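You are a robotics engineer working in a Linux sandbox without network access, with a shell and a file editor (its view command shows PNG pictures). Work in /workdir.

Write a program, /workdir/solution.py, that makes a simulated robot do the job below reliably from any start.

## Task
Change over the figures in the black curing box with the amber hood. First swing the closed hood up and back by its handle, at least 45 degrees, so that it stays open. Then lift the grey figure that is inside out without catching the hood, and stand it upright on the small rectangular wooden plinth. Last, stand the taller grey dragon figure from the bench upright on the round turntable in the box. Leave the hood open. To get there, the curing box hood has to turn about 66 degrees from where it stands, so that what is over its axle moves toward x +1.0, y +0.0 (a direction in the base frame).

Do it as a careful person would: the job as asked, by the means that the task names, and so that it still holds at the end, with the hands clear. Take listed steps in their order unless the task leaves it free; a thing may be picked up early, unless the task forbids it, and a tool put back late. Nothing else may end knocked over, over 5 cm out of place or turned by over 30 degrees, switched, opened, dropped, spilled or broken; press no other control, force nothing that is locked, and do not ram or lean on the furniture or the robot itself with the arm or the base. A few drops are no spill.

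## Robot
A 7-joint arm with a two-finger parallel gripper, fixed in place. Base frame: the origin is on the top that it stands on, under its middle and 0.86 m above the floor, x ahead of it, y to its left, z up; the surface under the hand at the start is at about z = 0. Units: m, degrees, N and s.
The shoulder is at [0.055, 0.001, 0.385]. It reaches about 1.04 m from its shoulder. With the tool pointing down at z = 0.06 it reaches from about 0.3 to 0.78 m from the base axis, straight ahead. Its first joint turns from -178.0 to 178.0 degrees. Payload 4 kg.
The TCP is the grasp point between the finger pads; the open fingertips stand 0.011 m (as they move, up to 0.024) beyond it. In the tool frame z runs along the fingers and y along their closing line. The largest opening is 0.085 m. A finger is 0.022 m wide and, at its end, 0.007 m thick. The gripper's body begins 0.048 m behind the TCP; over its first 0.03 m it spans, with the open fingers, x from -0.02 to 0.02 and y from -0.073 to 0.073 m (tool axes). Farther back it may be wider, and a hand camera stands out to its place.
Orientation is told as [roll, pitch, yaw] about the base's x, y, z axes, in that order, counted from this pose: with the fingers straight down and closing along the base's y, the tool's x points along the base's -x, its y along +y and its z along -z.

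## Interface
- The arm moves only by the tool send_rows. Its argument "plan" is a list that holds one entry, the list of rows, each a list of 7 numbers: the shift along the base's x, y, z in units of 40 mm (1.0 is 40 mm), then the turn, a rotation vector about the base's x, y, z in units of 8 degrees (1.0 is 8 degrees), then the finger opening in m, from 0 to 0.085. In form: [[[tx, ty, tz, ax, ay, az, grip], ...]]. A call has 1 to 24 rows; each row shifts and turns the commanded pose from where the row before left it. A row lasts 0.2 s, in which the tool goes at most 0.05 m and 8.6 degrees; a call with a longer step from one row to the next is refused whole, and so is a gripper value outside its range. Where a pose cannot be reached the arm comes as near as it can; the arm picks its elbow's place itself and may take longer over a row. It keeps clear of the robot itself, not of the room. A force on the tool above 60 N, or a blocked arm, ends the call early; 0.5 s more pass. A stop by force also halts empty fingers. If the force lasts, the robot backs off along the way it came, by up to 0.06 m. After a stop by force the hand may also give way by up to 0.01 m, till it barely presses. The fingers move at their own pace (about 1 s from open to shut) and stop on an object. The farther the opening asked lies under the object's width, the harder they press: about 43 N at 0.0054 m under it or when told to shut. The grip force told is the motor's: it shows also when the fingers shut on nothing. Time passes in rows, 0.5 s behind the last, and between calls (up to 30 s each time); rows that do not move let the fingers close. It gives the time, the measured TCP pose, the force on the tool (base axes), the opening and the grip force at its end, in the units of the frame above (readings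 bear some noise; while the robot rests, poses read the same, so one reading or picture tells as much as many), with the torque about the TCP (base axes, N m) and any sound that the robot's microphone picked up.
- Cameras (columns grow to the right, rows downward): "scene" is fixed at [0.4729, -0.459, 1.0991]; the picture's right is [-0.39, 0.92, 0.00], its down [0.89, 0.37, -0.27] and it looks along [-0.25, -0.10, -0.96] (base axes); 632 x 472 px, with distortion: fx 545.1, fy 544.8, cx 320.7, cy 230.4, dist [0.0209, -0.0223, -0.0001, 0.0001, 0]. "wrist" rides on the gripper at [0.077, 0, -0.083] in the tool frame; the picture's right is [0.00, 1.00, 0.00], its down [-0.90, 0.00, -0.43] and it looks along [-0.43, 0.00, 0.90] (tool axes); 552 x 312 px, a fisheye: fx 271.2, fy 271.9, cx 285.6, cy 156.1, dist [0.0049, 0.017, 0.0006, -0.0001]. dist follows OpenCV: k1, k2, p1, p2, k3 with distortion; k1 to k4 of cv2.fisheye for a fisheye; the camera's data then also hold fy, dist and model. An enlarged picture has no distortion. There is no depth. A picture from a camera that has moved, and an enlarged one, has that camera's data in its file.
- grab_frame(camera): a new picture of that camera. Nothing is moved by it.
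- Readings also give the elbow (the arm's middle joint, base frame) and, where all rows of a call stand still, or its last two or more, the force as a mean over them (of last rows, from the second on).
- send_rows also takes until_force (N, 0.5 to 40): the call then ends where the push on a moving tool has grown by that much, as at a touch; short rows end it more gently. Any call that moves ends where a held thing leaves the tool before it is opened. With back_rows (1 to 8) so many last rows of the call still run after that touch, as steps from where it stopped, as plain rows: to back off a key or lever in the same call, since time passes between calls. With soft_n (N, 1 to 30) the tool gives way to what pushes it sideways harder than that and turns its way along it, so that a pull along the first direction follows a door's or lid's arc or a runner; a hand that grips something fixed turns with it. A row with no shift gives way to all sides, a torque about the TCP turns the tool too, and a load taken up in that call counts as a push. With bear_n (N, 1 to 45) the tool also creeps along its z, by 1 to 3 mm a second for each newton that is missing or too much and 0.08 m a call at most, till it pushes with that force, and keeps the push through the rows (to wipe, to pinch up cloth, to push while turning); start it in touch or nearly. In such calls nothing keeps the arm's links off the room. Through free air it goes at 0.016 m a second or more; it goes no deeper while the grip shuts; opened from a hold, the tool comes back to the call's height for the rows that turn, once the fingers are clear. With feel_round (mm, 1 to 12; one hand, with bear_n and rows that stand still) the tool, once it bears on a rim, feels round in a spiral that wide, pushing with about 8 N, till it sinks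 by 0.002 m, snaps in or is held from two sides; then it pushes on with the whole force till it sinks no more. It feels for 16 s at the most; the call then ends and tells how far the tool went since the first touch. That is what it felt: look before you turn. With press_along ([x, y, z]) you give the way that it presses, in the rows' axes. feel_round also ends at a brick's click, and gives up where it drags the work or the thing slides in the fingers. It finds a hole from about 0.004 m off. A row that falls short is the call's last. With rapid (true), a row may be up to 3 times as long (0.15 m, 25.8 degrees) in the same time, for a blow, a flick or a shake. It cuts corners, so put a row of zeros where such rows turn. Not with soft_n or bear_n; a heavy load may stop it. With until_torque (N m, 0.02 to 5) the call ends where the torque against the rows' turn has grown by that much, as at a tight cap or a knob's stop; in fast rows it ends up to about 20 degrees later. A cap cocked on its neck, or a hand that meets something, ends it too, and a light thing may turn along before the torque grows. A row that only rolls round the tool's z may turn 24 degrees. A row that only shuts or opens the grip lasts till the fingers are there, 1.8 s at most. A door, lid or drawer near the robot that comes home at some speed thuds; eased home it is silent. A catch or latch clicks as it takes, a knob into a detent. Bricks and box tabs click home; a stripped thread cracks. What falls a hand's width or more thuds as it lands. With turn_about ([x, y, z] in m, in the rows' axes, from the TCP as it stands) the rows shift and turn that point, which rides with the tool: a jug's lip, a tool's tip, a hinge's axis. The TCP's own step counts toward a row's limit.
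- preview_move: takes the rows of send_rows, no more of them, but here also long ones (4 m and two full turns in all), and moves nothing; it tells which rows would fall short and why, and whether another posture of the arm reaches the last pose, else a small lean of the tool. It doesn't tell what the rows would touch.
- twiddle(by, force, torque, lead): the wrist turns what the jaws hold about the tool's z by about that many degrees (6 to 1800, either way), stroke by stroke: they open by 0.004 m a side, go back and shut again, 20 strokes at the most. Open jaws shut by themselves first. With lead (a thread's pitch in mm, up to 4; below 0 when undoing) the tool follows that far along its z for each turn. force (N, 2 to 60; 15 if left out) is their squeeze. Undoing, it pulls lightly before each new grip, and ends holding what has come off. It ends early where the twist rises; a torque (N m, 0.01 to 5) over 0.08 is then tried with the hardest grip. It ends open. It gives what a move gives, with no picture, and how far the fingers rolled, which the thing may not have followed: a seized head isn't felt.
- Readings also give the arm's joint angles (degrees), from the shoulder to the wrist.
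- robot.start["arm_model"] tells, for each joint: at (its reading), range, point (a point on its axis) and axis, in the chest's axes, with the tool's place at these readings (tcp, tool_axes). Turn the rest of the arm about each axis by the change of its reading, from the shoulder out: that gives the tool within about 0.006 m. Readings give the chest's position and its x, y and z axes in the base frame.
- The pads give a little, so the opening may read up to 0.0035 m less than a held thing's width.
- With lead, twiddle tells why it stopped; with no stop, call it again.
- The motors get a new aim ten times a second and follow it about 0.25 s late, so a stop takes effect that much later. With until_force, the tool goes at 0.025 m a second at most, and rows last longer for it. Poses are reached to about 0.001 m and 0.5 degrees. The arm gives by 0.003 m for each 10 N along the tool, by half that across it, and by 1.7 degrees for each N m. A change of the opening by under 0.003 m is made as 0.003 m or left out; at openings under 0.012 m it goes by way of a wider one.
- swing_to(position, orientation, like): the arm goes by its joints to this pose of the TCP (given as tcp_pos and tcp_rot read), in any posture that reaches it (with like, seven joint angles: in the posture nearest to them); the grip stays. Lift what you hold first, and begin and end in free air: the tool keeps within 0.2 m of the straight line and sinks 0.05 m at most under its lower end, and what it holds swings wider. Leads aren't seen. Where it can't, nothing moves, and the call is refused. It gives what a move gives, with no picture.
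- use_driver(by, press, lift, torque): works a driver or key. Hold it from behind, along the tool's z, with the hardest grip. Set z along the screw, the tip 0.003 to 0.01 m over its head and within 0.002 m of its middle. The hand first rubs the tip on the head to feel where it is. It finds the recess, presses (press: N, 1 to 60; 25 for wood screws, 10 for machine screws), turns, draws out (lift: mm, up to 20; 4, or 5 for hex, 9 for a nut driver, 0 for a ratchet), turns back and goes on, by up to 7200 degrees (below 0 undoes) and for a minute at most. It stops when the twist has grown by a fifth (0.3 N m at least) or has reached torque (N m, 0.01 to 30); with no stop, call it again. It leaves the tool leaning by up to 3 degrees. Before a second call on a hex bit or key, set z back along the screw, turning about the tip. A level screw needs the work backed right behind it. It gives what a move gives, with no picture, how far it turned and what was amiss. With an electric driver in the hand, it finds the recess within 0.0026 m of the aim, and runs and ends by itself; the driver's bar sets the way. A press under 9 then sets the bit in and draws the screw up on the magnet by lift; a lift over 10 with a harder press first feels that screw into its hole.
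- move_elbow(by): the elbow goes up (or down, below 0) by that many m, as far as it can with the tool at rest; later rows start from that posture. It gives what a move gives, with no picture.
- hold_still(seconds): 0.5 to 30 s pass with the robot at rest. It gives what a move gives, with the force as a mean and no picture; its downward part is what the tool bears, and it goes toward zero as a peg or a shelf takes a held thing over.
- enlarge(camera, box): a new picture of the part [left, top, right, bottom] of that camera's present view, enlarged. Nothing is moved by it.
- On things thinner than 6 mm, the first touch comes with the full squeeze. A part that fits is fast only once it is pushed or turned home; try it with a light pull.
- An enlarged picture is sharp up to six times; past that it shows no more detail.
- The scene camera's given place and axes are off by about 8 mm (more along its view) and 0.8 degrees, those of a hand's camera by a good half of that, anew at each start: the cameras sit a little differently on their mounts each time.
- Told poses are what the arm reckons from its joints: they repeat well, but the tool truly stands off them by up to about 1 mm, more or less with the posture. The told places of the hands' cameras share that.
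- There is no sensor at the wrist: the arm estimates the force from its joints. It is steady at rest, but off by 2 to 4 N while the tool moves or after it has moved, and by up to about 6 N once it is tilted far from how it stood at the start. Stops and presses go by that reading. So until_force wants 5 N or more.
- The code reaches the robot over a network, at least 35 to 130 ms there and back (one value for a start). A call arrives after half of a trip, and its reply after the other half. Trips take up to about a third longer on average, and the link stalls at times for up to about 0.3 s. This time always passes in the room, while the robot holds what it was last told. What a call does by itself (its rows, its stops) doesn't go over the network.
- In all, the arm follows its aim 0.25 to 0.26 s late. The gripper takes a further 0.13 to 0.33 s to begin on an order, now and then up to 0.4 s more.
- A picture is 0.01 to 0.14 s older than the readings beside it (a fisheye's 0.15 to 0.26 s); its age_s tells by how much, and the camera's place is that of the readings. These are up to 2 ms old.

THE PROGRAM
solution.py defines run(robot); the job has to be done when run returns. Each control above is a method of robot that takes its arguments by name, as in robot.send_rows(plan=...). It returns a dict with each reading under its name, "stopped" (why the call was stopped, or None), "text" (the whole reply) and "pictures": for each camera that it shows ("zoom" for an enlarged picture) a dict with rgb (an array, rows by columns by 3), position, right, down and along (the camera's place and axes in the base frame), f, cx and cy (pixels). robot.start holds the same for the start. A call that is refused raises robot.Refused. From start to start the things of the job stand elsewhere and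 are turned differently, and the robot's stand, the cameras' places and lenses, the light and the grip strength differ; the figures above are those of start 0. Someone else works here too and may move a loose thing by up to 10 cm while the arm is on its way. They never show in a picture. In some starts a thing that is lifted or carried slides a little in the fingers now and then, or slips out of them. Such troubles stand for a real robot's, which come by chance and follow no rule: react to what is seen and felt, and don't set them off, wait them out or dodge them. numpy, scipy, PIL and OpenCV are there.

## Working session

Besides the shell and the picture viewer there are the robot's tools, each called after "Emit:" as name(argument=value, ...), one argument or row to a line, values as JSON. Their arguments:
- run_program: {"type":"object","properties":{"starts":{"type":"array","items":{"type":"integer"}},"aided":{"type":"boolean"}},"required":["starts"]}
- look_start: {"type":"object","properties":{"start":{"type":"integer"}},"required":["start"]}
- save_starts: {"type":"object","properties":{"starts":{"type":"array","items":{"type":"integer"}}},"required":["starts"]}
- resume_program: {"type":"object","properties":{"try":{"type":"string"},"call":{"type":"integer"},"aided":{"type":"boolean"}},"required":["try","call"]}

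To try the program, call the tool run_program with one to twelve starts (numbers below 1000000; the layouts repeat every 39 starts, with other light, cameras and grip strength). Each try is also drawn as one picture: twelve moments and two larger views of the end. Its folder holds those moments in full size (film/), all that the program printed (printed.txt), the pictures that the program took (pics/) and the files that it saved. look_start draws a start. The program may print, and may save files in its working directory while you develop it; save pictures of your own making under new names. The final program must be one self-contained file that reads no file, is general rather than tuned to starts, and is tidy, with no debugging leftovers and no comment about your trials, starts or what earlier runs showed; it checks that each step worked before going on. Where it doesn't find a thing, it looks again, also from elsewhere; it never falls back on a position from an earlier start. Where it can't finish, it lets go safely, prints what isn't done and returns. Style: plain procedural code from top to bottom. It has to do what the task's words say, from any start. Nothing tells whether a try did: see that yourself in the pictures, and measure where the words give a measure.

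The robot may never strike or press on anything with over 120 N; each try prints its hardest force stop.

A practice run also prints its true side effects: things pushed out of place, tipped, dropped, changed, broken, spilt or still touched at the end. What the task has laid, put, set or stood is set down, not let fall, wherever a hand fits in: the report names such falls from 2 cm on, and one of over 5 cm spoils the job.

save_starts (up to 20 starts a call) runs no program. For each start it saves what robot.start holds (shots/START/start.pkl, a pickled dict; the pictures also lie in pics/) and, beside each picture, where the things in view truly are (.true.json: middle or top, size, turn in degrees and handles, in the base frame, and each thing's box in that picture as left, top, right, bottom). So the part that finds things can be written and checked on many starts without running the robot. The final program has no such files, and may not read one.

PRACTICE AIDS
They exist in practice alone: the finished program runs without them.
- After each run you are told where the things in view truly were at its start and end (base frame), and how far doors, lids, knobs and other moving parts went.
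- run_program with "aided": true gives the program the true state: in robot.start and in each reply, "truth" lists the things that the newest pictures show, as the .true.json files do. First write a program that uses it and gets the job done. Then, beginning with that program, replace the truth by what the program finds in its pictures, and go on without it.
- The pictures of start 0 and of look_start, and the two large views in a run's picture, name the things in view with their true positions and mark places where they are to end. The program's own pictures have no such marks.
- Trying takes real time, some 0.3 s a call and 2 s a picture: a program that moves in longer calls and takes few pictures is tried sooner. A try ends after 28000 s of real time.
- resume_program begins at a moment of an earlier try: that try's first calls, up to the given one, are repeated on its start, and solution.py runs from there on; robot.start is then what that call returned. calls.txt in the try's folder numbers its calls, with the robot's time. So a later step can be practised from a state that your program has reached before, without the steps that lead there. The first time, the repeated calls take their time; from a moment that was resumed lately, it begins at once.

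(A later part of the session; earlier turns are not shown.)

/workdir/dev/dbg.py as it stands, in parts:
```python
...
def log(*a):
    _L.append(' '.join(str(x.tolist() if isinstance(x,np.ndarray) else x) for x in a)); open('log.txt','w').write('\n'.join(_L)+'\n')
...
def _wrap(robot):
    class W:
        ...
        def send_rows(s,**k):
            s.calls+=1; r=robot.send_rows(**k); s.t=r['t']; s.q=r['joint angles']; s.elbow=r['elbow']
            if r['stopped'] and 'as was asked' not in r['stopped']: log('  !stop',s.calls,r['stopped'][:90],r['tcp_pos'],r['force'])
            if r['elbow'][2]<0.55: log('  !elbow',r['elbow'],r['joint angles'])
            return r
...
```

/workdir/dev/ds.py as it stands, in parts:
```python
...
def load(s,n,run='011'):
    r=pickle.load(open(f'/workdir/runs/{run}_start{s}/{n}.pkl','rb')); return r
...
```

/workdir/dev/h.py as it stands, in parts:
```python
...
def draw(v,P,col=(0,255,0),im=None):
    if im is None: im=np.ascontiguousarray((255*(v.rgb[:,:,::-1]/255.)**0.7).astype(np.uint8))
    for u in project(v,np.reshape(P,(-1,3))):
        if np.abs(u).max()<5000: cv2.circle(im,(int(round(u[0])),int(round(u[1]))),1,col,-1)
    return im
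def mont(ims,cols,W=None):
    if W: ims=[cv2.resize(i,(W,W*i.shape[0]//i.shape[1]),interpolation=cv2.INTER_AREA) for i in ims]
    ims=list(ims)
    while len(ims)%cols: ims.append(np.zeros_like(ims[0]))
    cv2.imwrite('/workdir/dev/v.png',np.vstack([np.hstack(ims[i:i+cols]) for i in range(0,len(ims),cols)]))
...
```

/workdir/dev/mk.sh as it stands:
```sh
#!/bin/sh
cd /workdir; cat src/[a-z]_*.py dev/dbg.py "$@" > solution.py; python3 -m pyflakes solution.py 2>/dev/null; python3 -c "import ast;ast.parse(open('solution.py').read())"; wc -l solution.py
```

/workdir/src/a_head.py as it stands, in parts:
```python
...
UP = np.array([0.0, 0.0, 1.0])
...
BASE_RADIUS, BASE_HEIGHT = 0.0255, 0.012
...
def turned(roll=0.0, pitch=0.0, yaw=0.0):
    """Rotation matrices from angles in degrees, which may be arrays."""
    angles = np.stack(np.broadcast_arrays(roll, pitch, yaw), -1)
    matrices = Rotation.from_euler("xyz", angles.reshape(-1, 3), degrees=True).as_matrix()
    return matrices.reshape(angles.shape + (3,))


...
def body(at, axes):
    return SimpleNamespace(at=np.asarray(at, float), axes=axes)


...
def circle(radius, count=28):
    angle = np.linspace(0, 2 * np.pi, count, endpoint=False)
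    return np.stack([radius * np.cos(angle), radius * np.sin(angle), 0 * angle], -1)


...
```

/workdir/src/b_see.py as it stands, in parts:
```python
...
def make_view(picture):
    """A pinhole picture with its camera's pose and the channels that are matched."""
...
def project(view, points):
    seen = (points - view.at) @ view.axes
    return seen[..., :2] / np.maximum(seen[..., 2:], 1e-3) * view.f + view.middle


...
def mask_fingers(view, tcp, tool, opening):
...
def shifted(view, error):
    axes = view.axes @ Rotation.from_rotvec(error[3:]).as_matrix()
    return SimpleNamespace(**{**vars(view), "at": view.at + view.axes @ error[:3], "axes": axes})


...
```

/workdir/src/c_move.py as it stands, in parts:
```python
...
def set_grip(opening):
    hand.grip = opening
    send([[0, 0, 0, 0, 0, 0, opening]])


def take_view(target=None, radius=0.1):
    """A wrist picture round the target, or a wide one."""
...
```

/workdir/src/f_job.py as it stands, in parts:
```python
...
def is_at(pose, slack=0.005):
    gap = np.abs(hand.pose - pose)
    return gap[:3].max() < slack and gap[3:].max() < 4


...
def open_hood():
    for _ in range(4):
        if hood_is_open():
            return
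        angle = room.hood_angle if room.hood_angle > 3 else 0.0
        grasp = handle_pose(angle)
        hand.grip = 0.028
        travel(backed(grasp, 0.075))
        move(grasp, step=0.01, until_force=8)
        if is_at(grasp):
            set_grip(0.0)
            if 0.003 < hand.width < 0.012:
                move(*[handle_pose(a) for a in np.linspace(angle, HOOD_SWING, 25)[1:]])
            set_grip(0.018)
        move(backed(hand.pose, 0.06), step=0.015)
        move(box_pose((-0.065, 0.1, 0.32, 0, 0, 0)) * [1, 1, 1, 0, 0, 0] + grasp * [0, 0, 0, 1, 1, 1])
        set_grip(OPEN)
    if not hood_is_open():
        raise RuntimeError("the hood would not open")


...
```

View /workdir/runs/015_start1/film.png

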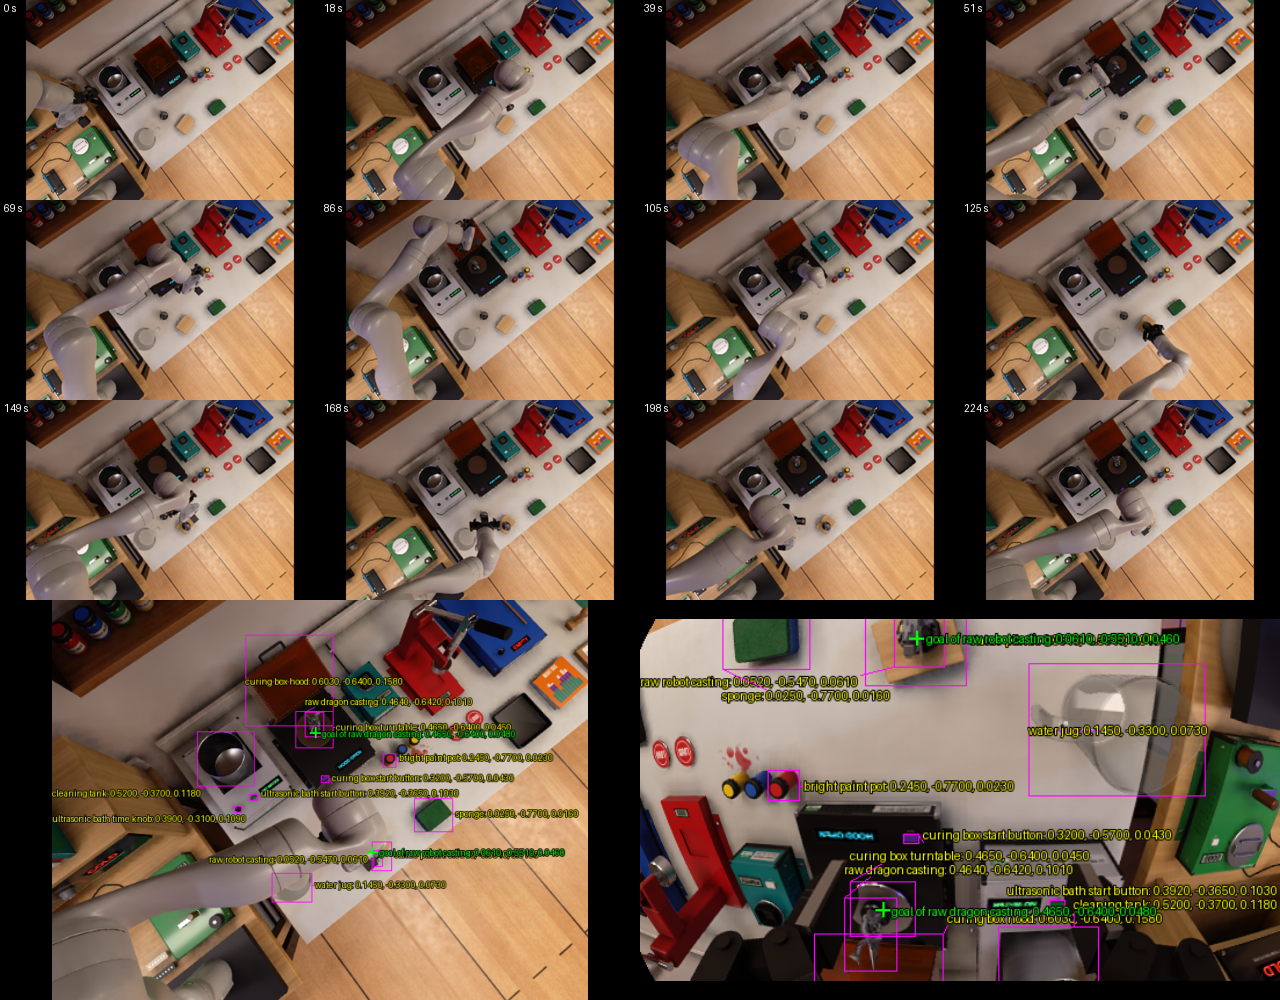

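```bash
cd /workdir/dev; cat >> h.py <<'E'
def ldz(run,n):
    r=pickle.load(open(f'/workdir/runs/{run}/z{n:03d}.pkl','rb')); v=shifted(make_view(r['pictures']['zoom']),r['err']); v.T={t['name']:t for t in r.get('truth',[])}
    mask_fingers(v,r['p'],r['R'],r['width']); v.p=r['p']; v.R=r['R']; v.width=r['width']
    return v
def pic(v,gamma=0.7,mask=False):
    im=np.ascontiguousarray((255*(v.rgb[:,:,::-1]/255.)**gamma).astype(np.uint8))
    if mask: im[v.hidden]=im[v.hidden]//2+np.array([60,0,0],np.uint8)
    return im
E
cat > t14.py <<'E'
from h import *
ims=[]
for n in (20,21,22,23,35,36,37,34):
    v=ldz('015_start1',n); ims.append(pic(v,mask=True))
print(v.T['raw dragon casting'])
mont(ims,4,400)
E
python3 t14.py
```

```text
{'name': 'raw dragon casting', 'centre': [0.185, -0.478, 0.053], 'size': [0.059, 0.052, 0.106], 'yaw': -42.0, 'tilt': 0, 'foot_top_z': [0.0, 0.106]}
```

View /workdir/dev/v.png

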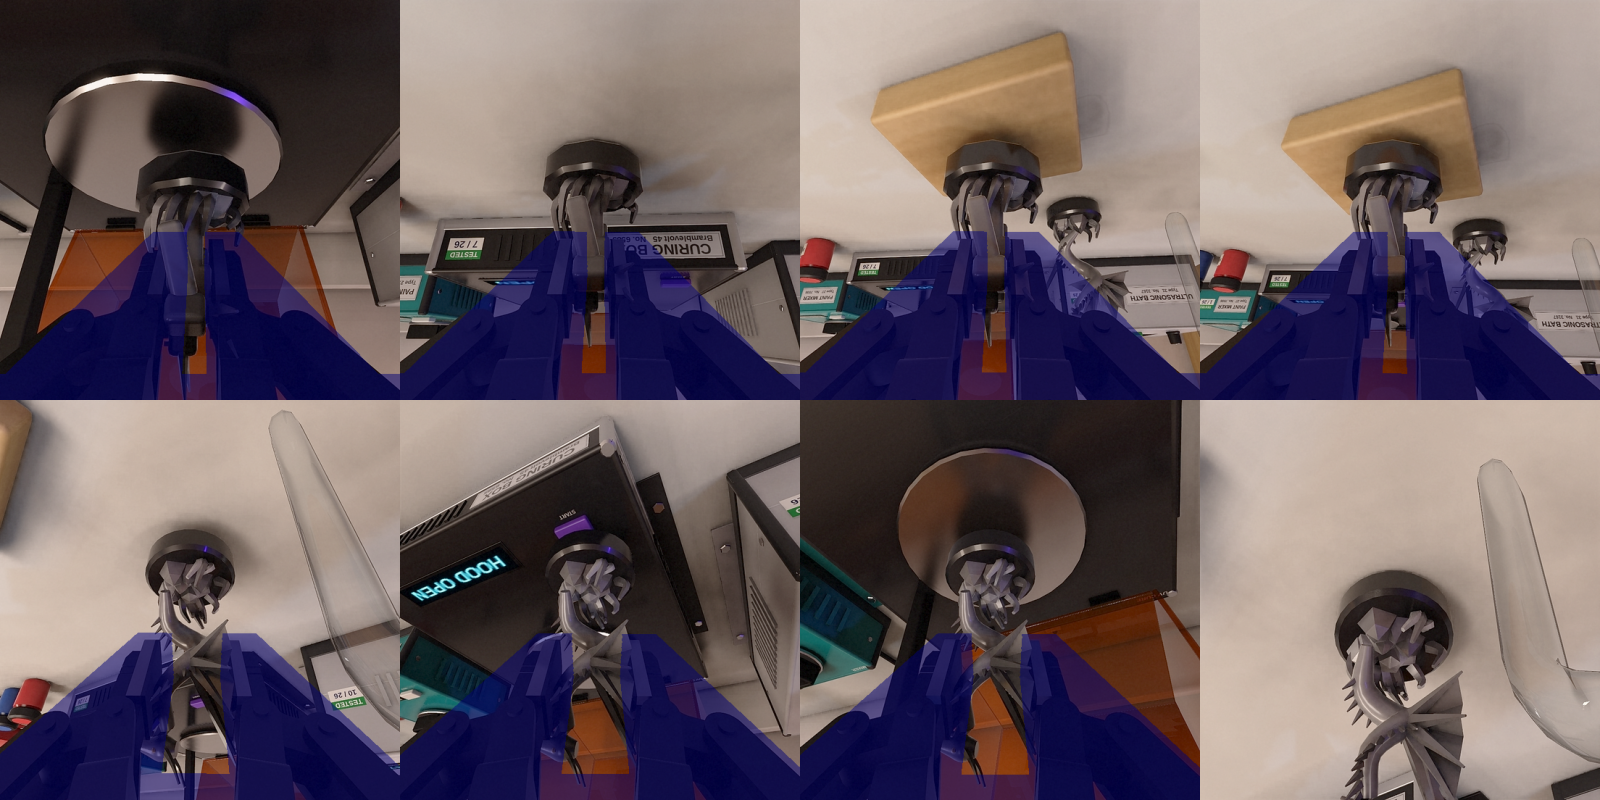

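```bash
cd /workdir/dev; cat > t14.py <<'E'
from h import *
ims=[]
def true_body(t,half):
    return body(np.array(t['centre'])-[0,0,half],np.eye(3))
for n,dz in ((20,0),(21,0),(22,0),(23,0)):
    v=ldz('015_start1',n); t=v.T['raw robot casting']; print(t)
    at=np.r_[t['centre'][:2],t['foot_top_z'][0]]
    v.rgb=cv2.resize(v.rgb,None,fx=3,fy=3,interpolation=cv2.INTER_CUBIC); v.f*=3; v.middle=v.middle*3+1
    im=draw(v,np.r_[circle(BASE_RADIUS,40)+at,circle(BASE_RADIUS,40)+at+0.012*UP],im=pic(v,0.5))
    if n==22: im=draw(v,np.r_[circle(BASE_RADIUS,40),circle(BASE_RADIUS,40)+0.012*UP]@turned(3,-3).T+[0.06+0.012,-0.552,0.039+0.008],(0,0,255),im)
    u=project(v,at+0.02*UP).astype(int); im=cv2.copyMakeBorder(im,300,300,300,300,0); ims.append(im[u[1]:u[1]+600,u[0]:u[0]+600])
mont(ims,4,400)
E
python3 t14.py
```

```text
{'name': 'raw robot casting', 'centre': [0.454, -0.625, 0.097], 'size': [0.063, 0.052, 0.073], 'yaw': -3.0, 'tilt': 0, 'foot_top_z': [0.06, 0.133]}
{'name': 'raw robot casting', 'centre': [0.222, -0.627, 0.036], 'size': [0.063, 0.052, 0.073], 'yaw': -4.0, 'tilt': 0, 'foot_top_z': [0.0, 0.073]}
{'name': 'raw robot casting', 'centre': [0.062, -0.55, 0.074], 'size': [0.063, 0.052, 0.073], 'yaw': -3.0, 'tilt': 3, 'foot_top_z': [0.036, 0.113]}
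{'name': 'raw robot casting', 'centre': [0.051, -0.547, 0.067], 'size': [0.063, 0.052, 0.073], 'yaw': -5.0, 'tilt': 6, 'foot_top_z': [0.027, 0.107]}
```

View /workdir/dev/v.png

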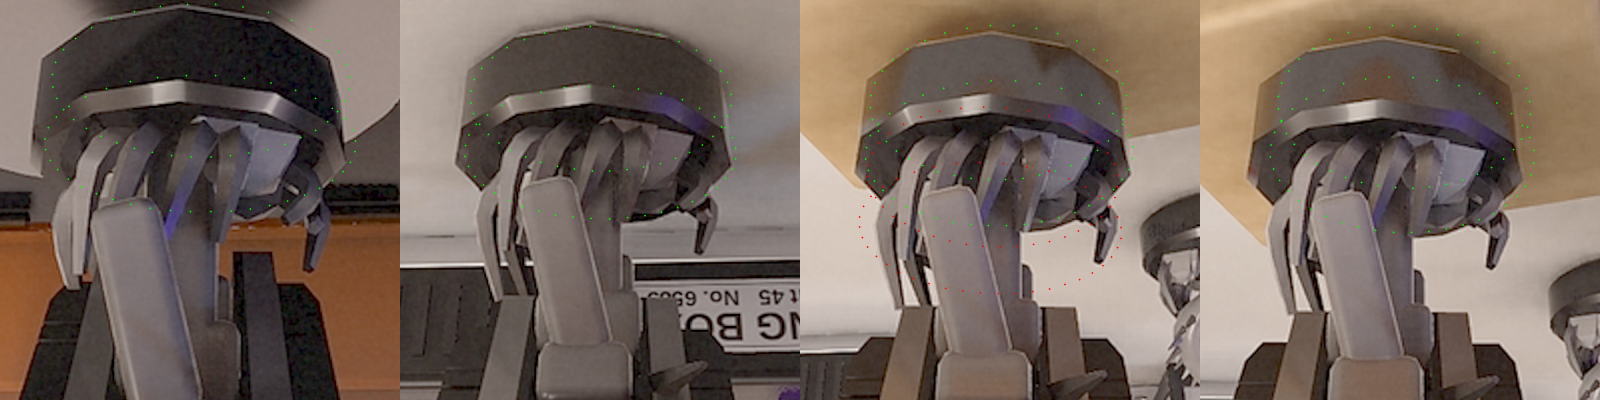

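```bash
cd /workdir; python3 - <<'E'
p='src/f_job.py'; s=open(p).read()
s=s.replace("""    if is_at(grasp):
        set_grip(0.0)
        log("closed\"""","""    if is_at(grasp):
        figure.untouched = take_view()
        log("pregrip", figure.name, figure.at.round(4), figure.axes.round(3))
        set_grip(0.0)
        log("closed\"""")
open(p,'w').write(s)
p='dev/dbg.py'; s=open(p).read()
s=s.replace("r['elbow'][2]<0.55","r['elbow'][2]<0.45")
open(p,'w').write(s)
E
dev/mk.sh
```

```text
1054 solution.py
```

Emit:
run_program(
  starts=[2,5,9,33],
  aided=true,
)

```text
start 2: the program ran to its end; ended at 264 s after 207 calls; force stops 0; side effects: none; picture: runs/016_start2/film.png
truly, at the start (base frame, m): curing box hood middle [0.464, -0.69, 0.125], turned to -0.0 degrees (shut 0.0, open 85.0); statue plinth middle [0.083, -0.619, 0.013], turned 14.0 degrees; raw dragon casting middle [0.082, -0.737, 0.053], turned -74.0 degrees; water jug middle [0.145, -0.38, 0.073], turned -90.0 degrees
truly, at the end (base frame, m): curing box hood middle [0.605, -0.69, 0.158], turned to 71.9 degrees (shut 0.0, open 85.0); raw robot casting middle [0.084, -0.622, 0.061], turned -19.0 degrees; statue plinth middle [0.083, -0.619, 0.013], turned 14.0 degrees; raw dragon casting middle [0.463, -0.692, 0.101], turned -29.0 degrees; curing box turntable top top [0.465, -0.69, 0.048], turned -93.0 degrees; water jug middle [0.145, -0.38, 0.073], turned -90.0 degrees; curing box start button middle [0.32, -0.62, 0.043], slid to -0.0 (shut 0.0, open 0.002); ultrasonic bath start button middle [0.392, -0.415, 0.103], slid to -0.0 (shut 0.0, open 0.002); cleaning tank middle [0.52, -0.42, 0.118], turned 0.0 degrees; curing box turntable middle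 [0.465, -0.69, 0.045], turned to 2.9 degrees (shut 0.0, open 360.0)
truly, parts that move: curing box hood turns from 0 (shut) to 85 (open) degrees: -0 at the start, -0 to 73.5 on the way, 71.9 at the end; ultrasonic bath start button slides from 0 (shut) to 2 (open) mm: -0 at the start, -0 to -0 on the way, -0 at the end; ultrasonic bath time knob turns from 0 (shut) to 60 (open) degrees: 0 at the start, 0 to 0 on the way, 0 at the end; curing box start button slides from 0 (shut) to 2 (open) mm: -0 at the start, -0 to -0 on the way, -0 at the end; paint mixer shake button slides from 0 (shut) to 2 (open) mm: -0 at the start, -0 to -0 on the way, -0 at the end; badge press lever turns from 0 (shut) to 35 (open) degrees: -0 at the start, -0 to -0 on the way, -0 at the end; paint mixer spinning cup turns from 0 (shut) to 360 (open) degrees: 0 at the start, 0 to 0 on the way, 0 at the end; badge press ram slides from 0 (shut) to 87 (open) mm: -0 at the start, -0 to -0 on the way, -0 at the end

start 5: the program ran to its end; ended at 290 s after 229 calls; force stops 0; side effects: none; picture: runs/016_start5/film.png
truly, at the start (base frame, m): curing box hood middle [0.464, -0.64, 0.125], turned to -0.0 degrees (shut 0.0, open 85.0); statue plinth middle [0.11, -0.724, 0.013], turned -178.0 degrees; raw dragon casting middle [0.153, -0.822, 0.053], turned 5.0 degrees; water jug middle [0.145, -0.33, 0.073], turned -90.0 degrees
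truly, at the end (base frame, m): curing box hood middle [0.602, -0.64, 0.159], turned to 70.4 degrees (shut 0.0, open 85.0); raw robot casting middle [0.114, -0.728, 0.061], turned -123.0 degrees; statue plinth middle [0.11, -0.724, 0.013], turned -178.0 degrees; raw dragon casting middle [0.464, -0.645, 0.101], turned 4.0 degrees; curing box turntable top top [0.465, -0.64, 0.048], turned -77.0 degrees; water jug middle [0.145, -0.33, 0.073], turned -90.0 degrees; curing box start button middle [0.32, -0.57, 0.043], slid to -0.0 (shut 0.0, open 0.002); ultrasonic bath start button middle [0.392, -0.365, 0.103], slid to -0.0 (shut 0.0, open 0.002); ultrasonic bath time knob middle [0.39, -0.31, 0.109], turned to 0.0 degrees (shut 0.0, open 60.0); cleaning tank middle [0.52, -0.37, 0.118], turned 0.0 degrees; curing box turntable middle [0.465, -0.64, 0.045], turned to -12.9 degrees (shut 0.0, open 360.0)
truly, parts that move: curing box hood turns from 0 (shut) to 85 (open) degrees: -0 at the start, -0 to 72.6 on the way, 70.4 at the end; ultrasonic bath start button slides from 0 (shut) to 2 (open) mm: -0 at the start, -0 to -0 on the way, -0 at the end; ultrasonic bath time knob turns from 0 (shut) to 60 (open) degrees: 0 at the start, 0 to 0 on the way, 0 at the end; curing box start button slides from 0 (shut) to 2 (open) mm: -0 at the start, -0 to 2.5 on the way, -0 at the end; paint mixer shake button slides from 0 (shut) to 2 (open) mm: -0 at the start, -0 to -0 on the way, -0 at the end; badge press lever turns from 0 (shut) to 35 (open) degrees: -0 at the start, -0 to -0 on the way, -0 at the end; paint mixer spinning cup turns from 0 (shut) to 360 (open) degrees: 0 at the start, 0 to 0 on the way, 0 at the end; badge press ram slides from 0 (shut) to 87 (open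) mm: -0 at the start, -0 to -0 on the way, -0 at the end

start 9: the program ran to its end; ended at 271 s after 217 calls; force stops 0; side effects: none; picture: runs/016_start9/film.png
truly, at the start (base frame, m): curing box hood middle [0.464, -0.69, 0.125], turned to -0.0 degrees (shut 0.0, open 85.0); statue plinth middle [-0.001, -0.521, 0.013], turned 175.0 degrees; raw dragon casting middle [0.251, -0.591, 0.053], turned 154.0 degrees; water jug middle [0.145, -0.38, 0.073], turned -90.0 degrees; ultrasonic bath time knob middle [0.39, -0.36, 0.109], turned to 0.0 degrees (shut 0.0, open 60.0); ultrasonic bath start button middle [0.392, -0.415, 0.103], slid to -0.0 (shut 0.0, open 0.002); pickup winder wire spool middle [0.175, -0.126, 0.076], turned to 0.0 degrees (shut 0.0, open 360.0)
truly, at the end (base frame, m): curing box hood middle [0.607, -0.69, 0.157], turned to 72.8 degrees (shut 0.0, open 85.0); raw robot casting middle [0.0, -0.521, 0.061], turned -11.0 degrees; statue plinth middle [-0.001, -0.521, 0.013], turned 175.0 degrees; raw dragon casting middle [0.473, -0.681, 0.101], turned 113.0 degrees; curing box turntable top top [0.465, -0.69, 0.048], turned -105.0 degrees; badge press lever middle [0.348, -1.1, 0.331], turned to -0.0 degrees (shut 0.0, open 35.0); paint mixer shake button middle [0.415, -0.88, 0.063], slid to -0.0 (shut 0.0, open 0.002); bright paint pot middle [0.244, -0.82, 0.023], turned 0.0 degrees; bright paint pot middle [0.244, -0.87, 0.023], turned 0.0 degrees; badge press ram middle [0.37, -1.1, 0.183], slid to -0.0 (shut 0.0, open 0.087); bright paint pot middle [0.244, -0.92, 0.023], turned 0.0 degrees; paint mixer spinning cup middle [0.485, -0.91, 0.069], turned to 0.0 degrees (shut 0.0, open 360.0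); curing box start button middle [0.32, -0.62, 0.043], slid to -0.0 (shut 0.0, open 0.002); curing box turntable middle [0.465, -0.69, 0.045], turned to 14.7 degrees (shut 0.0, open 360.0); badge blank middle [0.185, -1.06, 0.003], turned -90.0 degrees; sponge middle [0.024, -0.82, 0.016]
truly, parts that move: curing box hood turns from 0 (shut) to 85 (open) degrees: -0 at the start, -0 to 74.1 on the way, 72.8 at the end; ultrasonic bath time knob turns from 0 (shut) to 60 (open) degrees: 0 at the start, 0 to 0 on the way, 0 at the end; ultrasonic bath start button slides from 0 (shut) to 2 (open) mm: -0 at the start, -0 to -0 on the way, -0 at the end; pickup winder wire spool turns from 0 (shut) to 360 (open) degrees: 0 at the start, 0 to 0 on the way, 0 at the end; curing box start button slides from 0 (shut) to 2 (open) mm: -0 at the start, -0 to -0 on the way, -0 at the end; paint mixer shake button slides from 0 (shut) to 2 (open) mm: -0 at the start, -0 to -0 on the way, -0 at the end; badge press lever turns from 0 (shut) to 35 (open) degrees: -0 at the start, -0 to -0 on the way, -0 at the end; paint mixer spinning cup turns from 0 (shut) to 360 (open) degrees: 0 at the start, 0 to 0 on the way, 0 at the end
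solution.py:682: UserWarning: Gimbal lock detected. Setting third angle to zero since it is not possible to uniquely determine all angles.
  cost = cost[best] + [set_down_poses(in_tool(figure, pose), pose, spots)[1][0] for pose in poses[best]]
Stopped, since there is no room to take the dragon. Not done: stand the dragon on the turntable.

start 33: the program ran to its end; ended at 324 s after 270 calls; force stops 0; side effects: none; picture: runs/016_start33/film.png
truly, at the start (base frame, m): curing box hood middle [0.464, -0.64, 0.125], turned to -0.0 degrees (shut 0.0, open 85.0); statue plinth middle [0.086, -0.567, 0.013], turned -89.0 degrees; raw dragon casting middle [0.192, -0.847, 0.053], turned 82.0 degrees; ultrasonic bath time knob middle [0.39, -0.31, 0.109], turned to 0.0 degrees (shut 0.0, open 60.0); resin casting manual middle [0.533, -0.014, 0.455], turned -90.0 degrees; ultrasonic bath start button middle [0.392, -0.365, 0.103], slid to -0.0 (shut 0.0, open 0.002); turntable manual middle [0.54, 0.004, 0.455], turned -90.0 degrees; cleaning tank middle [0.52, -0.37, 0.118], turned 0.0 degrees; drum tuning manual middle [0.537, 0.022, 0.455], turned -90.0 degrees; patch wiring manual middle [0.542, 0.04, 0.455], turned -90.0 degrees; room acoustics manual middle [0.532, 0.058, 0.455], turned -90.0 degrees; mic placement manual middle [0.532, 0.076, 0.455], turned -90.0 degrees
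truly, at the end (base frame, m): curing box hood middle [0.605, -0.64, 0.157], turned to 72.2 degrees (shut 0.0, open 85.0); raw robot casting middle [0.08, -0.567, 0.061], turned 114.0 degrees; statue plinth middle [0.086, -0.567, 0.013], turned -89.0 degrees; raw dragon casting middle [0.475, -0.635, 0.101], turned 101.0 degrees; curing box turntable top top [0.465, -0.64, 0.048], turned -107.0 degrees; water jug middle [0.145, -0.33, 0.073], turned -90.0 degrees; curing box start button middle [0.32, -0.57, 0.043], slid to -0.0 (shut 0.0, open 0.002); ultrasonic bath start button middle [0.392, -0.365, 0.103], slid to -0.0 (shut 0.0, open 0.002); ultrasonic bath time knob middle [0.39, -0.31, 0.109], turned to 0.0 degrees (shut 0.0, open 60.0); cleaning tank middle [0.52, -0.37, 0.118], turned 0.0 degrees; curing box turntable middle [0.465, -0.64, 0.045], turned to 16.7 degrees (shut 0.0, open 360.0)
truly, parts that move: curing box hood turns from 0 (shut) to 85 (open) degrees: -0 at the start, -0 to 73.9 on the way, 72.2 at the end; ultrasonic bath time knob turns from 0 (shut) to 60 (open) degrees: 0 at the start, 0 to 0 on the way, 0 at the end; ultrasonic bath start button slides from 0 (shut) to 2 (open) mm: -0 at the start, -0 to -0 on the way, -0 at the end; curing box start button slides from 0 (shut) to 2 (open) mm: -0 at the start, -0 to -0 on the way, -0 at the end; paint mixer shake button slides from 0 (shut) to 2 (open) mm: -0 at the start, -0 to -0 on the way, -0 at the end; badge press lever turns from 0 (shut) to 35 (open) degrees: -0 at the start, -0 to -0 on the way, -0 at the end; paint mixer spinning cup turns from 0 (shut) to 360 (open) degrees: 0 at the start, 0 to 0 on the way, 0 at the end; badge press ram slides from 0 (shut) to 87 (open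) mm: -0 at the start, -0 to -0 on the way, -0 at the end
```

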